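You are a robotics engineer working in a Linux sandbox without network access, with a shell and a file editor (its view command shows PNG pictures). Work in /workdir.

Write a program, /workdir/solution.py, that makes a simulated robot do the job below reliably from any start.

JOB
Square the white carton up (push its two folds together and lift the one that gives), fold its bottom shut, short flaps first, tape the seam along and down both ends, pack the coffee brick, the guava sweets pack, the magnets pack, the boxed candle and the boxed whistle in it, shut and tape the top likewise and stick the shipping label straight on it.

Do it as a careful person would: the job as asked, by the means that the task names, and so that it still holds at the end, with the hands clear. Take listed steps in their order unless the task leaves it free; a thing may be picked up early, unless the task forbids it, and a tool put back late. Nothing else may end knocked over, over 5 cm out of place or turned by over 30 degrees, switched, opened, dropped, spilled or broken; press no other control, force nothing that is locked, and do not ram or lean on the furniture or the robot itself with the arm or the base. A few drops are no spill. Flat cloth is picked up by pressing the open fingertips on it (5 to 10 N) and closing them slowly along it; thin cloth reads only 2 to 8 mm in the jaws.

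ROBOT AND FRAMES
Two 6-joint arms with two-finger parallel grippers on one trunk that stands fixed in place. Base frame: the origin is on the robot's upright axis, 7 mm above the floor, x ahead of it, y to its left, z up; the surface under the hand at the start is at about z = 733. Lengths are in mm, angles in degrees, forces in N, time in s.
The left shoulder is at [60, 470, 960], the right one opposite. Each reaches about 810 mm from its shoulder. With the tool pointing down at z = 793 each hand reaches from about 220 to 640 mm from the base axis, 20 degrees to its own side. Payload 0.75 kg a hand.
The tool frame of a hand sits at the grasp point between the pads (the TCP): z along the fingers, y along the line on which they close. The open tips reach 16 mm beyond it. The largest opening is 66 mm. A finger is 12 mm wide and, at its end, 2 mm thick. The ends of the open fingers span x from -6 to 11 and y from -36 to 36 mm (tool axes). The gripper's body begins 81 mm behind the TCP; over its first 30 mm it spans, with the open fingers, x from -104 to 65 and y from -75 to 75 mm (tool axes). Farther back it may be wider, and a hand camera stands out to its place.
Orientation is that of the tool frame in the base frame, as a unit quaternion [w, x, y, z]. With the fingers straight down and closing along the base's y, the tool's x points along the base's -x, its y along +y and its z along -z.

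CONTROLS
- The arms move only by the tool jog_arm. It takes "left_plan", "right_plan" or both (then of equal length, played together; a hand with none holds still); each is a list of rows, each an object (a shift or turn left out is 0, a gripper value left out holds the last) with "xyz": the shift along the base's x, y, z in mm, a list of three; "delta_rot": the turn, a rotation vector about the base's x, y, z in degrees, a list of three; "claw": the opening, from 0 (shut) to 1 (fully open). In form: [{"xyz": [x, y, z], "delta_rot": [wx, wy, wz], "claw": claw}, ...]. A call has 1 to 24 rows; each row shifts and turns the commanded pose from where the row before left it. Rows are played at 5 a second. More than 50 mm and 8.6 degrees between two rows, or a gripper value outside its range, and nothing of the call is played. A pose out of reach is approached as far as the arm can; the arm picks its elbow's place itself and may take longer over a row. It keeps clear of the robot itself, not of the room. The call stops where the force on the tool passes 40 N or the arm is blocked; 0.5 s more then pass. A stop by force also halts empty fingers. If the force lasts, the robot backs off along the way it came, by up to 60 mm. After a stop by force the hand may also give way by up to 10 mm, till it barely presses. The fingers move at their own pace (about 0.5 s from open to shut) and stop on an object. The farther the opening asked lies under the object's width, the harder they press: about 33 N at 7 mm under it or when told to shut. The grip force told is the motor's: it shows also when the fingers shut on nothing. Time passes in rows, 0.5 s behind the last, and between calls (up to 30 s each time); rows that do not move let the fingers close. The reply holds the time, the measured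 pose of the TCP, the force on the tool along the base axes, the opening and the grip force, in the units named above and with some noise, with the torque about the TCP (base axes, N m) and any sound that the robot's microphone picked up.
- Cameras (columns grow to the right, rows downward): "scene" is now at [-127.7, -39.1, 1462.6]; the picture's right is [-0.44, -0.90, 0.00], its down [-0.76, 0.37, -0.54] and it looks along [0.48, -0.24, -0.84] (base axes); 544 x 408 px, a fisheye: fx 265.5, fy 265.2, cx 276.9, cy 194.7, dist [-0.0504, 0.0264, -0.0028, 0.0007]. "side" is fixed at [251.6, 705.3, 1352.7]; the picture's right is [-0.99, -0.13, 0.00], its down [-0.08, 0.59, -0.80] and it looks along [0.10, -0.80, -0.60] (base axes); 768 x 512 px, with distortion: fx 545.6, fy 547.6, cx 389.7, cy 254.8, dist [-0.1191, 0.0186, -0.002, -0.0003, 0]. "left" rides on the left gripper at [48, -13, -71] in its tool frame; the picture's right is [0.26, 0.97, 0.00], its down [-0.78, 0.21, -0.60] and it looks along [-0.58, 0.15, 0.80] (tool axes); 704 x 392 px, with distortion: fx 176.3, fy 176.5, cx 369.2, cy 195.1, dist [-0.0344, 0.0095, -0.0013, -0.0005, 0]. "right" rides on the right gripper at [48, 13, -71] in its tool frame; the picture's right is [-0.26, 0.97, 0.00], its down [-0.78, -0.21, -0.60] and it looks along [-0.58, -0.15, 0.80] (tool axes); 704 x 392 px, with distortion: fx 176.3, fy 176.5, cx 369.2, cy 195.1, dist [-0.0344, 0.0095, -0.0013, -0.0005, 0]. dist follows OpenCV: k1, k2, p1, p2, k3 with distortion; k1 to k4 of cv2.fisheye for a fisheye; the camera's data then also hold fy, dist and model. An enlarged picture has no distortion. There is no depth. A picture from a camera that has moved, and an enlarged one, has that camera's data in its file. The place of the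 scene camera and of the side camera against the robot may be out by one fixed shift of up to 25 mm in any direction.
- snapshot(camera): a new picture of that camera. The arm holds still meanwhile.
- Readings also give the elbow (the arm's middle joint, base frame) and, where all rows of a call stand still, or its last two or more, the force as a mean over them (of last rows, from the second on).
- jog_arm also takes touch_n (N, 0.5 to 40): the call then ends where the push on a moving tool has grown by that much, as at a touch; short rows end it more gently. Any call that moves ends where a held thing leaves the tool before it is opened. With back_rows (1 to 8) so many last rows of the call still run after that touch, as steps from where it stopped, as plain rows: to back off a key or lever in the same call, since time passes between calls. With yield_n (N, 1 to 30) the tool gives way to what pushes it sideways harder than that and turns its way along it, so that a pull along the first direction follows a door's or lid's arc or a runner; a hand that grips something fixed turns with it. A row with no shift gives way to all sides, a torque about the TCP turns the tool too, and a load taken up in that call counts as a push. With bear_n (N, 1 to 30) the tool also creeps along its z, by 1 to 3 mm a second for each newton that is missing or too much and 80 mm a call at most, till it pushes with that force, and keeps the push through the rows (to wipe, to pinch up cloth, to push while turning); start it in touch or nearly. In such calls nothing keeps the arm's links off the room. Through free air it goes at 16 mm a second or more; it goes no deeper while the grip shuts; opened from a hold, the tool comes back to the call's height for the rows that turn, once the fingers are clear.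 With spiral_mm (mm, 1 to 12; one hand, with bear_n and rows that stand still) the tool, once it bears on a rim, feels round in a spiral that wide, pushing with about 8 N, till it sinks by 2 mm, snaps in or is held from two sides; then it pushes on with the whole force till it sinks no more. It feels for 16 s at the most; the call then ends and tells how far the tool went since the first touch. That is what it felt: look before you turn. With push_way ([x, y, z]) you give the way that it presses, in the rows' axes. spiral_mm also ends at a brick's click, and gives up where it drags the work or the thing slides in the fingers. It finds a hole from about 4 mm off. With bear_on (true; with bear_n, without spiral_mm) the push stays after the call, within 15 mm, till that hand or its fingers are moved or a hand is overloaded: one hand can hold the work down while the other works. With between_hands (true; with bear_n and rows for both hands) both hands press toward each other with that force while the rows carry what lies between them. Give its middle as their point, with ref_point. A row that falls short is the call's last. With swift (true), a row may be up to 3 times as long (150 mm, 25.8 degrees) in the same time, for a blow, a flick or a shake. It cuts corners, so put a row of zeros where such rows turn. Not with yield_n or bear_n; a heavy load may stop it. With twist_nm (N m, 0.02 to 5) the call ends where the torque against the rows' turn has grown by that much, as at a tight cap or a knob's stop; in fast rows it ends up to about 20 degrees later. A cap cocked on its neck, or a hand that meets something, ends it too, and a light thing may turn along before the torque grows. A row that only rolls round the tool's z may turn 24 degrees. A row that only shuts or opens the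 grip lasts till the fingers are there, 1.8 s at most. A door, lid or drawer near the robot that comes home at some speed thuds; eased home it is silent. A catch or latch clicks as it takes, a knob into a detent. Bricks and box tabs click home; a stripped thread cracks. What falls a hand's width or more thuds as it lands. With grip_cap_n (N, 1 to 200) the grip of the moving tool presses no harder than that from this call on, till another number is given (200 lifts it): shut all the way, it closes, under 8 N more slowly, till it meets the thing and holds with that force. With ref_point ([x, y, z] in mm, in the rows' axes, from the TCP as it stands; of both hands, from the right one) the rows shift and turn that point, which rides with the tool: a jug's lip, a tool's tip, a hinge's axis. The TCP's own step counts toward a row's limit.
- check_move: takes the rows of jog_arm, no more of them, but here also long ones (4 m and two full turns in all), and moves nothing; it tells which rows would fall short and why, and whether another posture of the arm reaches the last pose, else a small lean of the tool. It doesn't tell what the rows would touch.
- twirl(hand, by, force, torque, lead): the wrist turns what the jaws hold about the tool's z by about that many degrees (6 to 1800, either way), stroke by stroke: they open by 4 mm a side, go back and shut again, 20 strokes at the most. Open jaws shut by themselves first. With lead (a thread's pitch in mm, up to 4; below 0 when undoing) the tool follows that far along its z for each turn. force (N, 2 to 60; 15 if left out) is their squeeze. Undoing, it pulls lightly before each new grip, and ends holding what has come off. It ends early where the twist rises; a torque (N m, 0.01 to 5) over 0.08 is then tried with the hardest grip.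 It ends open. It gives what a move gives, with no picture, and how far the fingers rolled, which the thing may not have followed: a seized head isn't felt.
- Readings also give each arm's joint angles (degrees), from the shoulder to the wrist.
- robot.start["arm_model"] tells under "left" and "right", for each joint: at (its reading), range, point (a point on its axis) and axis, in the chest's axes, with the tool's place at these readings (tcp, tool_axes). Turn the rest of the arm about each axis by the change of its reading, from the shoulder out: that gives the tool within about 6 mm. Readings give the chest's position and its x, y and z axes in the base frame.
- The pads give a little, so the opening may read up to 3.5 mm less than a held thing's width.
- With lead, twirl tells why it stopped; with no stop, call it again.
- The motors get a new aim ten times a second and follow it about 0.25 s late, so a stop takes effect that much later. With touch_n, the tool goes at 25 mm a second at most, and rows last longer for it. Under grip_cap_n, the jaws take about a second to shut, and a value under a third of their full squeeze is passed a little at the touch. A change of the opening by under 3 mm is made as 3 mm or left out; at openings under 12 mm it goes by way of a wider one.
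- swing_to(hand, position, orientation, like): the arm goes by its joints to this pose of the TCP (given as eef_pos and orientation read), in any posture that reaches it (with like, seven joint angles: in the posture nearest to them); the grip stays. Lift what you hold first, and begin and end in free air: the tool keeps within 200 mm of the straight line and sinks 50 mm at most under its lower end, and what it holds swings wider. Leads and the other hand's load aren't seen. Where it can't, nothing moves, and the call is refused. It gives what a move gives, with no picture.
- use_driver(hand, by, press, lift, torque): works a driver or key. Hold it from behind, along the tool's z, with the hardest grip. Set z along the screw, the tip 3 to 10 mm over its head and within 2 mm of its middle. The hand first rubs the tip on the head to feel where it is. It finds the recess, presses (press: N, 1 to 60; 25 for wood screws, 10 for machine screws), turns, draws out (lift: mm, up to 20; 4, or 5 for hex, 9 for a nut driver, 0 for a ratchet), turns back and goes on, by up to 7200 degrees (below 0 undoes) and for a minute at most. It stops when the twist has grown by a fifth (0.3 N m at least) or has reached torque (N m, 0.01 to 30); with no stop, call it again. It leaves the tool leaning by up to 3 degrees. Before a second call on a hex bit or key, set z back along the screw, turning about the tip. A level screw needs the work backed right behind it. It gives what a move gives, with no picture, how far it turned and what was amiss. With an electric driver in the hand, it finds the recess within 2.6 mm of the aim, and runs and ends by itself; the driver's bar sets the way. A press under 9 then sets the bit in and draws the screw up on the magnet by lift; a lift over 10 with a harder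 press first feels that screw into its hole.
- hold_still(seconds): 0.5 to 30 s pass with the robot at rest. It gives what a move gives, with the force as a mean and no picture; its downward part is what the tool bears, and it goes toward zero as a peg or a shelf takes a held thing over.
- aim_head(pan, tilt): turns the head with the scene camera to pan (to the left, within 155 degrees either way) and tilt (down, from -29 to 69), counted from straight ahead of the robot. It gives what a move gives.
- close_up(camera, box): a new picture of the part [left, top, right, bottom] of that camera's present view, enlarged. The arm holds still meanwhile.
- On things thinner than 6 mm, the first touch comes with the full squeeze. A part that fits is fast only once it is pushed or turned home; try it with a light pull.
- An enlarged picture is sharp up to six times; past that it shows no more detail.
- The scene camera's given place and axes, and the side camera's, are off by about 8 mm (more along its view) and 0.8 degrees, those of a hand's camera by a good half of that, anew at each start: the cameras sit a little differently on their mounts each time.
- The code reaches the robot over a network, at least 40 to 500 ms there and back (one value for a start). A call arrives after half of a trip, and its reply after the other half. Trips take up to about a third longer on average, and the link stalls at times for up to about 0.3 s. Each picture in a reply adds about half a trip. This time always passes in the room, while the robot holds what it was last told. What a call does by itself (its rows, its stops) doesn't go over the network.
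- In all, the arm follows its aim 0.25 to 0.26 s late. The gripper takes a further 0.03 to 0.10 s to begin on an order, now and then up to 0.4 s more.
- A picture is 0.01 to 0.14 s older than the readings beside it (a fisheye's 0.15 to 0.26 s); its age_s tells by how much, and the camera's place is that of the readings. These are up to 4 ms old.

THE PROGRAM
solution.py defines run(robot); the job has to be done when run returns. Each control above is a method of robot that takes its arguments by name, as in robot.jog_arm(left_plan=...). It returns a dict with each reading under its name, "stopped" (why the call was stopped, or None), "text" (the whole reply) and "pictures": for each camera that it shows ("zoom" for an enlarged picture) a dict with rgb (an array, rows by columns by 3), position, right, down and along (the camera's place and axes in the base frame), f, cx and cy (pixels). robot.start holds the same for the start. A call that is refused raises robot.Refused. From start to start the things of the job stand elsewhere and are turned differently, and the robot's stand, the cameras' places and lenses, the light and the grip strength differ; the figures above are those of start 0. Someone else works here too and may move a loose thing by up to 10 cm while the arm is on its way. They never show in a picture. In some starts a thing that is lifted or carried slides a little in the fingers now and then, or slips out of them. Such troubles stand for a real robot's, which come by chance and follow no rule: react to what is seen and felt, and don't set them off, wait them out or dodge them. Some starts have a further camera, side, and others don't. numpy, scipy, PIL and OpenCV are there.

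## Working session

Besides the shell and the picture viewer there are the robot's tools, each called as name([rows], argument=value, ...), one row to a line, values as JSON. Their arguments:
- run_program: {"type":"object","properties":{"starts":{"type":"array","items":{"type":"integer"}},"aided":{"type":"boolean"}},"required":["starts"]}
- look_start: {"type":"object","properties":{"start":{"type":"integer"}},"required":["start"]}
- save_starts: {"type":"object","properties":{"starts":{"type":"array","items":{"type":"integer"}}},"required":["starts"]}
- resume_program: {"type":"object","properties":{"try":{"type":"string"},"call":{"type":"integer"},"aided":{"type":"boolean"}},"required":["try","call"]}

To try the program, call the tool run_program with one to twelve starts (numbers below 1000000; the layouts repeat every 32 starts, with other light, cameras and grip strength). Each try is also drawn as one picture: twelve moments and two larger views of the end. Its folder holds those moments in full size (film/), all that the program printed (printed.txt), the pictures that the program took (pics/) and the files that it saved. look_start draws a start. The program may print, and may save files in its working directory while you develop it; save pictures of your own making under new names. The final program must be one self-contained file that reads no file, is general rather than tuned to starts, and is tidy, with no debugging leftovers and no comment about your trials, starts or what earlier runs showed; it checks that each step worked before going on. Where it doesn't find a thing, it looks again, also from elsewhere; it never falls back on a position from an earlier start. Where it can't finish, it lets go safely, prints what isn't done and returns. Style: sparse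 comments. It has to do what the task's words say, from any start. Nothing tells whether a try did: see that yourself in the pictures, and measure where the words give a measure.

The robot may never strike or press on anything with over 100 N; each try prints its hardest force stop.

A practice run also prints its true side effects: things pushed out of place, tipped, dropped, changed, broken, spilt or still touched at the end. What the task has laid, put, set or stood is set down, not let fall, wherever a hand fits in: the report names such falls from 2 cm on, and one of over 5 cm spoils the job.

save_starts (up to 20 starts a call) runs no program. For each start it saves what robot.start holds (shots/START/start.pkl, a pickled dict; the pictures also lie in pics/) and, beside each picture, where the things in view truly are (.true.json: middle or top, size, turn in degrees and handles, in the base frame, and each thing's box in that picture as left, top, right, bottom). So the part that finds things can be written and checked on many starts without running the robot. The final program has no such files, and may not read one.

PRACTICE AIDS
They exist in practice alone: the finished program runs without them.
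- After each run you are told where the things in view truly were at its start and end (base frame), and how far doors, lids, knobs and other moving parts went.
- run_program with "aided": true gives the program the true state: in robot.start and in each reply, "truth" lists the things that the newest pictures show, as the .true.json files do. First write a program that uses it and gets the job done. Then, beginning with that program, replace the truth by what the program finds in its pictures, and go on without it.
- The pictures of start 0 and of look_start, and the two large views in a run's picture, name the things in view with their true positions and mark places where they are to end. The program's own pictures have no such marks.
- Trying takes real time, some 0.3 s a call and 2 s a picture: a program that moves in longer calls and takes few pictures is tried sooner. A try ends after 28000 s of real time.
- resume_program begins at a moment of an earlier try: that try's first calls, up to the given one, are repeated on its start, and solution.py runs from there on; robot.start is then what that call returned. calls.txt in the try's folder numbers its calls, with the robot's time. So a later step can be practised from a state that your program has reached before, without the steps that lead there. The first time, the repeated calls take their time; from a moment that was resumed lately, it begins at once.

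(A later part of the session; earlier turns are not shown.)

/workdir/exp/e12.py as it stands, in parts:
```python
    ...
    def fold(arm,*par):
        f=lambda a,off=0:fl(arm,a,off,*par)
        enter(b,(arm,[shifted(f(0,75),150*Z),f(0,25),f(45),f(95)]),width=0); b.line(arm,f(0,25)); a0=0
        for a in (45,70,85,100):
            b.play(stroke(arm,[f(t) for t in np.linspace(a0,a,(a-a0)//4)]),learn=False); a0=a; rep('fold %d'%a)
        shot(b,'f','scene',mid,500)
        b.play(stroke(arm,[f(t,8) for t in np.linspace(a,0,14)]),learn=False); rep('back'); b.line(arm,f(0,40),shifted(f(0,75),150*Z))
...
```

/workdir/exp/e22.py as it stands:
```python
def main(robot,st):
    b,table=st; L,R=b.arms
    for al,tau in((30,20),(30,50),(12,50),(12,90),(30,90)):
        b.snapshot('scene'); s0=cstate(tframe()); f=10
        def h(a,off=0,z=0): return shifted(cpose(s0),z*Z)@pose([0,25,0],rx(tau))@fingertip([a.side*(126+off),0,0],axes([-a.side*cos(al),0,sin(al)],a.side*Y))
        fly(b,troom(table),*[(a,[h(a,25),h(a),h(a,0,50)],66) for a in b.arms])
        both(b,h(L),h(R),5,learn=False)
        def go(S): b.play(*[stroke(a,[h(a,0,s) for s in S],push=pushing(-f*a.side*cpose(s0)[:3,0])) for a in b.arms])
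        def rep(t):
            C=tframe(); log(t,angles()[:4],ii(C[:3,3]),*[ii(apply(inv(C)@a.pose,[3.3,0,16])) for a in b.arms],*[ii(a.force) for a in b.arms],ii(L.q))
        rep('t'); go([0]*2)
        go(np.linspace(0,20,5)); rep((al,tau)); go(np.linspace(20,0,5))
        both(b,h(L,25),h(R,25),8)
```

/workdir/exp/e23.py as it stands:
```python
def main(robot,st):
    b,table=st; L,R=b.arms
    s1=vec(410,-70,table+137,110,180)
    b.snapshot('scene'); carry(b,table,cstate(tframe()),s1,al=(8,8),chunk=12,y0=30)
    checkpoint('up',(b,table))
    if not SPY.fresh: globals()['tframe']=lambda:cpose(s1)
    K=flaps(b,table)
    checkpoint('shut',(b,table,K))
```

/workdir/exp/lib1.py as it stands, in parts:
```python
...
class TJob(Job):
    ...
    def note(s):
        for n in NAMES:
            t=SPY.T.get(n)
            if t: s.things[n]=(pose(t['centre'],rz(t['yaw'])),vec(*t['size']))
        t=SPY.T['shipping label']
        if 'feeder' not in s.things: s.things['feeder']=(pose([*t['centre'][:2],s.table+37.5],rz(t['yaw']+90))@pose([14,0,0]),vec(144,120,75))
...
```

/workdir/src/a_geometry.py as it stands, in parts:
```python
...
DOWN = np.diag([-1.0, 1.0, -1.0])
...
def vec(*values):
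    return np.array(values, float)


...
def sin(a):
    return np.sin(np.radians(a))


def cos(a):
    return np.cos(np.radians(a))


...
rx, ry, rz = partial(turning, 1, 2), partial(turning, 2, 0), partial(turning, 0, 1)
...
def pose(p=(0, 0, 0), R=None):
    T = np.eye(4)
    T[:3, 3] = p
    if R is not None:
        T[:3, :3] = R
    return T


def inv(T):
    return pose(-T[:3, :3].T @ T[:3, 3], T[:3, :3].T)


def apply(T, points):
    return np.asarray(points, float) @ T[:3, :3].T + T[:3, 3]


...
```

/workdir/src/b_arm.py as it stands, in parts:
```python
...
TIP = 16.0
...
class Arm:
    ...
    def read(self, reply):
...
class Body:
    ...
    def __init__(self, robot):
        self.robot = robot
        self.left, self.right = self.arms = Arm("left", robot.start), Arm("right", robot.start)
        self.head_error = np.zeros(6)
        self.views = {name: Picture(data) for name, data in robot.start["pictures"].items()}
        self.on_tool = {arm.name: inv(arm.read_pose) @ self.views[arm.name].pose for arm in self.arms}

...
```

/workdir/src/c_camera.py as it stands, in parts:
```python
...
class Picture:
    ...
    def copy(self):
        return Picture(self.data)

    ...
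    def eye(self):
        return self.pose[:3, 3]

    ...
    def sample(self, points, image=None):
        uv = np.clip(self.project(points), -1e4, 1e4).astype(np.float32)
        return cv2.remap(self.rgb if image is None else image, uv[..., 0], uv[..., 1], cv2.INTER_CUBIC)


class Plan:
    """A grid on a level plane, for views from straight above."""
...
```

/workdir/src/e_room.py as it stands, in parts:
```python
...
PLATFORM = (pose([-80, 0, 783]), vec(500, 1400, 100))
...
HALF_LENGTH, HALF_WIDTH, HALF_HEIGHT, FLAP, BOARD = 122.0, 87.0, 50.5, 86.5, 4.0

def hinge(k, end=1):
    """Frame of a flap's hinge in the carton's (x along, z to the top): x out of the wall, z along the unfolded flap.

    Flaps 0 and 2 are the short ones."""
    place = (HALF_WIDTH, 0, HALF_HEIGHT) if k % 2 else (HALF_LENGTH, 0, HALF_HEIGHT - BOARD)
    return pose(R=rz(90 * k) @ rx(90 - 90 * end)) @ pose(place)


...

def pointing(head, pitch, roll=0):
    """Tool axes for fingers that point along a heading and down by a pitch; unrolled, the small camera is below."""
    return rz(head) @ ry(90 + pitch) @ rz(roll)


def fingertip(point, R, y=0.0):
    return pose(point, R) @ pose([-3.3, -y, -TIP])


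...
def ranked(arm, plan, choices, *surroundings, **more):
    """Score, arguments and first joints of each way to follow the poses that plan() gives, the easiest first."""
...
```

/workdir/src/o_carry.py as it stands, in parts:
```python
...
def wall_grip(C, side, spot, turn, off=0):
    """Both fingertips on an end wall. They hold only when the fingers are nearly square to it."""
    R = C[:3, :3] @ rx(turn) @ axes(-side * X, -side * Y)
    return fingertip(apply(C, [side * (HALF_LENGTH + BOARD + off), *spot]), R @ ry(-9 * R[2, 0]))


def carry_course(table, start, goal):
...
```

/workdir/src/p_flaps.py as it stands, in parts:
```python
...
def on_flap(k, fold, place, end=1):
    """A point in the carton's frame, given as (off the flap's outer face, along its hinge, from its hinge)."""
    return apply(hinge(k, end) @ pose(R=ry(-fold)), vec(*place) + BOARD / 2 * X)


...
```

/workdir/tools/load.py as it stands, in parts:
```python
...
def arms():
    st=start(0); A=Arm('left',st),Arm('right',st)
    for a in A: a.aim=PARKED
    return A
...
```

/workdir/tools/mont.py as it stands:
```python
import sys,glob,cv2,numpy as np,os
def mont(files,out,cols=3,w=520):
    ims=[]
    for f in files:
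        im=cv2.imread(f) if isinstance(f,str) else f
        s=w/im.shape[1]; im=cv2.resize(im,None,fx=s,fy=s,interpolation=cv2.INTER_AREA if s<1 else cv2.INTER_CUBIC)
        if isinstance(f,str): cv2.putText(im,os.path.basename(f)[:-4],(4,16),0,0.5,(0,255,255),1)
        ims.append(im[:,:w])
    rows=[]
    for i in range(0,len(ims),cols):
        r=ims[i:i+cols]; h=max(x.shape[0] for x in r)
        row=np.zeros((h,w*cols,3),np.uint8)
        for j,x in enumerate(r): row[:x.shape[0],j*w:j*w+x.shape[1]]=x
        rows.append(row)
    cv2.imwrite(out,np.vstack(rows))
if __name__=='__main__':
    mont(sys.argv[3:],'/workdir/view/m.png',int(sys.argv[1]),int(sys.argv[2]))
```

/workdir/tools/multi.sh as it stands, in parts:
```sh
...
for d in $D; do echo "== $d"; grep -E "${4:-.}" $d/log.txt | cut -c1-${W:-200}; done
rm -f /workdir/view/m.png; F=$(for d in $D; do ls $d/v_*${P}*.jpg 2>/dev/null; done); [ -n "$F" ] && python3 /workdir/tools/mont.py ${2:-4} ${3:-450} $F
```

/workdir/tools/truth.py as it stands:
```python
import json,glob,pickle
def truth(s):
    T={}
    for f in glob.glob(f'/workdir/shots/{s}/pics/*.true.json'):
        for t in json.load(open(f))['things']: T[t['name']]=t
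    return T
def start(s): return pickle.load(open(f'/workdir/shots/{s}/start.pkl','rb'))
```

```bash
cd /workdir; grep -h -v TEXT runs/051_start22/log.txt | cut -c1-130 | head -30; python3 - <<'EOF'
s=open('/workdir/src/e_room.py').read()
a=s.index('def hinge('); b=s.index('def pointing(')
s=s[:a]+'''def hinge(k, end=1, skew=0):
    """Frame of a flap's hinge in the carton's (x along, z to the upper end): x out of the wall, z along the unfolded flap.

    Flaps 0 and 2 are the short ones. The carton is square at a skew of 0 and flat at 88."""
    if k % 2:
        wall = pose((2 - k) * (rz(-skew) @ vec(0, HALF_WIDTH - 2, 0) + 2 * Y), rz(90 * k))
    else:
        wall = pose((1 - k) * HALF_LENGTH * X, rz(90 * k - skew))
    return wall @ pose(R=rx(90 - 90 * end)) @ pose((HALF_HEIGHT if k % 2 else HALF_HEIGHT - BOARD) * Z)


def carton_boxes(C, upper=(0, 0, 0, 0), lower=(0, 0, 0, 0), skew=0):
    boxes = []
    for k in range(4):
        span = 2 * (HALF_LENGTH if k % 2 else HALF_WIDTH) - BOARD
        top = hinge(k, 1, skew)
        boxes.append((C @ top @ pose(-top[2, 3] * Z), vec(BOARD, span + 2 * BOARD, 2 * top[2, 3])))
        for end, folds in ((1, upper), (-1, lower)):
            boxes.append((C @ hinge(k, end, skew) @ pose(R=ry(-folds[k])) @ pose(FLAP / 2 * Z), vec(BOARD, span, FLAP)))
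    return boxes


'''+s[b:]
open('/workdir/src/e_room.py','w').write(s)
EOF
cat > src/n_square.py <<'EOF'
# ---------------------------------------------------------------- squaring the carton up

FLAT = 88.0


def ground_frame(C, skew):
    """The middle of the wall that a lying carton rests on: x away from the robot, y to the left."""
    return C @ pose(hinge(1, 1, skew)[:3, 3] * [1, 1, 0] + BOARD / 2 * Y, np.stack([-Z, X, -Y], 1))


def fold_pin(y, z, lean=26):
    """The shut left fingers at the left fold."""
    return pose([0, y, z], rx(-lean) @ rz(-90) @ DOWN) @ pose([1.5, 0, -TIP])


def fold_hook(y, z):
    """The outer finger of the open right hand."""
    return fingertip([0, y, z], rx(22) @ DOWN, -33)


def tip_on_fold(angle):
    return fold_hook(-120 - 174 * cos(angle), 3.5 + 174 * sin(angle))


def astride_fold(angle, off=0):
    return fold_hook(-124 - off - 174 * cos(angle) + np.interp(angle, [2, 70, 90], [22, 7, 0]), max(4, 174 * sin(angle) - 18))


def lock_push(head, pitch, roll, height, fold, off=0):
    """The shut left fingers on the left bottom flap of the lying carton."""
    point = apply(inv(ground_frame(np.eye(4), 0)), on_flap(0, fold, (off, -height, 72)))
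    return fingertip(point, pointing(-head - (95 - fold) / 95 * (80 - head) / 2, pitch, roll))


LOCK_CHOICES = (40, 55, 70), (5, 20, 35), (-90, -60, -30, 0, 30, 60, 90), (-55, -25, 15)
EOF
cat > tools/fmap.py <<'EOF'
exec(open('/workdir/tools/load.py').read())
L,R=arms(); table=736
B=[(pose([600,0,table-50]),vec(1200,2000,100)),PLATFORM]
def top(*a,**k):
    r=ranked(*a,**k); return r[0] if r else (-99,None,None)
def one(x,y,yaw):
    F=pose([x,y,table],rz(yaw)); C=F@inv(ground_frame(np.eye(4),0))
    a=top(L,lambda:[F@fold_pin(132,60),F@fold_pin(116,0),F@fold_pin(120,0,35)],[],B[1:],0)[0]
    b=top(R,lambda:[F@T for T in(fold_hook(-312,60),tip_on_fold(2),tip_on_fold(70),astride_fold(14,45),astride_fold(60),astride_fold(97))],[],B[1:],66)[0]
    cb=carton_boxes(C)
    c=top(L,lambda *c:[F@lock_push(*c,f,o) for f,o in((0,40),(0,0),(50,0),(100,0))],LOCK_CHOICES,B+cb[:1]+cb[2:],0)
    co=carry_course(table,vec(x,y,table+89,yaw+90,-90),vec(360,-145,table+137,109,0))
    d=[top(A,lambda t:[wall_grip(C,A.side,(30,0),t,30)]+[wall_grip(T,A.side,(30,0),t) for T in co[::-3][::-1]],[range(0,360,15)],B,66)[0] for A in(L,R)]
    return '%3d%3d%3d%4d%4d'%(a,b,c[0],*d),c[1]
for yaw in(-18,-6,6,18):
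    print('yaw',yaw)
    for x in(440,400,360,320):
        r=[one(x,y,yaw) for y in(90,20,-50,-120)]; print(x,' | '.join(i[0] for i in r),r[1][1])
EOF
time python3 tools/fmap.py; grep -n "def carry" -A22 exp/e23.py exp/e22.py 2>/dev/null | head -5
```

```text
42 t92 up W2 B[0 0 0? 0] (1 131 3) (1 -304 10) d 435 (-7 6 9) (3 0 -3)
43 t95 pushed W2 B[0 0 0? 0] (-2 114 3) (2 -295 10) d 408 (-4 6 4) (3 -1 -1)
44 t96 a1 f17 W2 B[0 0 0? 0] (-1 113 3) (2 -294 10) d 407 (8 12 0) (0 -19 0)
45 t98 a14 f17 W13 B[0 0 0? 0] (-1 113 3) (-2 -290 42) d 405 (4 14 -2) (-2 -19 -3)
46 t101 a35 f10 W36 B[0 0 0? 0] (-2 115 3) (-2 -262 103) d 390 (3 3 6) (0 -10 1)
47 t103 a72 f6 W75 B[0 0 0? 0] (-2 116 4) (-3 -171 167) d 330 (4 0 8) (-5 -6 3)
48 t106 down W17 B[0 0 0? 0] (-2 116 4) (-2 -309 43) d 427 (4 0 10) (2 1 1)
50 t111 straddle W11 B[0 0 0? 0] (-2 116 4) (0 -281 16) d 398 (4 1 10) (-4 -9 4)
51 t114 a45 f3 W44 B[0 0 0? 0] (0 121 3) (-2 -234 103) d 369 (-4 5 6) (-2 -2 -4)
52 t116 a68 f4 W66 B[0 0 0? 0] (0 120 4) (0 -183 141) d 333 (1 1 10) (-4 -7 2)
53 t119 a84 f10 W83 B[0 0 0? 0] (0 121 4) (0 -143 152) d 303 (-2 2 9) (-4 -8 8)
55 t123 a97 f10 W96 B[0 0 0? 0] (0 185 105) (-1 -105 151) d 294 (7 -3 -3) (-5 -5 7)
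56 t125 a92 f10 W91 B[0 0 0? 0] (0 185 106) (-1 -120 152) d 309 (5 -4 -2) (7 3 6)
57 t125 choose left (40, 10, -30, 0) 12.39
62 t142 fold 70 W90 B[74 0 0 0] T[0? 0 0? 0?] (432 -45 824) h86 z(0 90 0) e (-1 0 -1) (0 -4 -4) F (-4 7 4) (5 1 6)
63 t144 fold 85 W90 B[83 0 0 0] T[0? 0 0? 0?] (438 -46 824) h84 z(0 90 0) e (-1 -1 -1) (0 -4 -4) F (-4 6 4) (6 1 4)
64 t145 fold 100 W88 B[83 0 0 0] T[0? 0 0? 0?] (451 -46 824) h77 z(0 90 0) e (-1 0 0) (0 -5 -4) F (-3 5 2) (3 1 5)
66 t150 back W87 B[44 0 0? 0] T[0? 0 0? 0] (453 -46 824) h76 z(0 90 0) e (0 1 0) (0 -5 -4) F (2 -2 -6) (4 1 2)
68 t153 released W85 B[44 0 0? 0] T[0? 0 0? 0] (452 -47 825) h76 z(0 89 -1) e (0 1 -1) (-1 0 -1) F (1 -2 -6) (0 0 -3)
69 t154 CHECKPOINT one real 96
76 t176 touch W85 B[44 0 -2? 0] T[0 0 0? 0?] (454 -50 825) h76 z(0 89 -1) e (3 2 -1) (2 -1 -1) F (-4 6 3) (-3 -5 4)
77 t178 squeeze W90 B[44 0 -2? 0] T[0 0 0? 0?] (452 -53 825) h76 z(0 90 0) e (1 -1 -1) (1 1 -1) F (-1 13 3) (-7 -12 1)
78 t180 0 W87  [-0. -5. -2. -2.  1.  1.] [129.  30.   0.] [-121.   30.   -1.] [ 8. -6.  6.] [-7. -6.  3.]
79 t182 6 W87  [-1. -4.  0. -2.  0. -0.] [129.  29.   1.] [-120.   30.   -1.] [ 6. -4.  7.] [-7. -4. -2.]
80 t184 12 W85  [ -79.   18. -127.   -1.  -39.   -4.] [104. 152.  79.] [-129.  154.  100.] [-3. -3.  5.] [-3.  0. -5.]
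80 t184 
 line 970, in main|carry(b,table,cstate(tframe() if SPY.fresh else C),s1,chunk=6,y0=30)|
 line 904, in carry|if SPY.fresh and norm(d)>50: raise Failed('lost')|<run_path>.Failed: lost
80 t184 END real 122
yaw -18
440  13 12 13   5  13 |  13 12 10   4  13 |  12 14 10   4  13 | -99 14 10 -99  13 (40, 5, -30, -25)
400  13 10 13   7  13 |  13 10 10   7  13 |  13 12 10   5  13 |  10 14 10   4  13 (40, 5, -30, -25)
360  13  7  5   8  13 |  13  8  4  10  13 |  13 10  4   8  13 |  13 13  4   6  11 (40, 5, -30, 15)
320  13  4  1  10   7 |  13-99  1  10   7 |  13-99  0  10   4 |  13-99  0   8   5 (55, 5, 60, 15)
yaw -6
440  13 14  7  10  13 |  13 14  8  10  13 |  13 14 10   8  13 |  11 14  9   6  13 (40, 5, -30, -25)
400  13 14  4  10  13 |  13 14  4  10  13 |  13 14  4  10  13 |  13 14  4   8  13 (40, 35, -90, -55)
360  13 14  0  10  13 |  13 14 -2  10  13 |  13 14 -2  10  13 |  13 14 -4  10  13 (55, 35, -90, -55)
320  13 12 -9  10  13 |  13 12 -9  10  13 |  13 14 -9  10  13 |  13 14-10  10  13 (70, 20, 30, 15)
yaw 6
440  13 10  4  10  11 |  13 14  4  10  13 |  13 14  4  10  13 |  13 14  4  10  13 (40, 35, -90, -55)
400  13 14 -2  10  13 |  13 14 -2  10  13 |  13 14 -2  10  13 |  13 14 -3  10  13 (55, 35, -90, -55)
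360  13 14-12  10  13 |  13 14-12  10  13 |  13 14-11  10  13 |  12 14-11  10  13 (70, 35, -90, -55)
320  12 14-24  10  13 |  11 14-16  10  13 | -99 14-17  10  13 | -99 14-18  10  13 (70, 35, 30, 15)
yaw 18
440  12-99 -2  10   1 | -99 13 -2  10   6 | -99 14  0  10   8 |  10 14  0  10   8 (55, 35, -90, -55)
400  10 10-14  10   8 | -99 14-10  10  10 | -99 14-10  10  11 |   8 14 -9  10  12 (55, 20, 30, 15)
360   9 14-19  10  11 | -99 14-13  10  13 | -99 14-14  10  13 | -99 14-16  10  13 (70, 35, 30, 15)
320   4 14-18   2  13 | -99 14-13   1  13 | -99 14-13   4  13 | -99 14-13   4  13 (70, 35, 30, 15)
real	0m33.326s
user	0m32.110s
sys	0m0.223s
```

```bash
cd /workdir; cat > /tmp/t.py <<'EOF'
exec(open('/workdir/tools/load.py').read())
ims=[]
for s in range(32):
    st=start(s); T=truth(s); z=T['shipping label']['centre'][2]-75
    p=Picture(st['pictures']['scene']); pl=Plan(z,(100,-800),(900,750),6.5)
    im=p.sample(pl.points)[::-1,::-1,::-1].copy(); px=lambda P:np.int32(np.c_[(750-P[:,1])/6.5,(900-P[:,0])/6.5])
    cv2.polylines(im,[px(apply(pose([390,0,0],rz(-12)),[[-136,124,0],[136,124,0],[136,-294,0],[-136,-294,0]]))],1,(0,255,0))
    cv2.polylines(im,[px(vec([280,240],[480,240],[480,420],[280,420]))],1,(255,255,0))
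    cv2.putText(im,str(s),(2,12),0,.45,(0,255,255)); ims.append(im)
cv2.imwrite('/workdir/view/m.png',np.vstack([np.hstack(ims[i:i+8]) for i in range(0,32,8)]))
EOF
python3 /tmp/t.py
```

```text
(no output)
```

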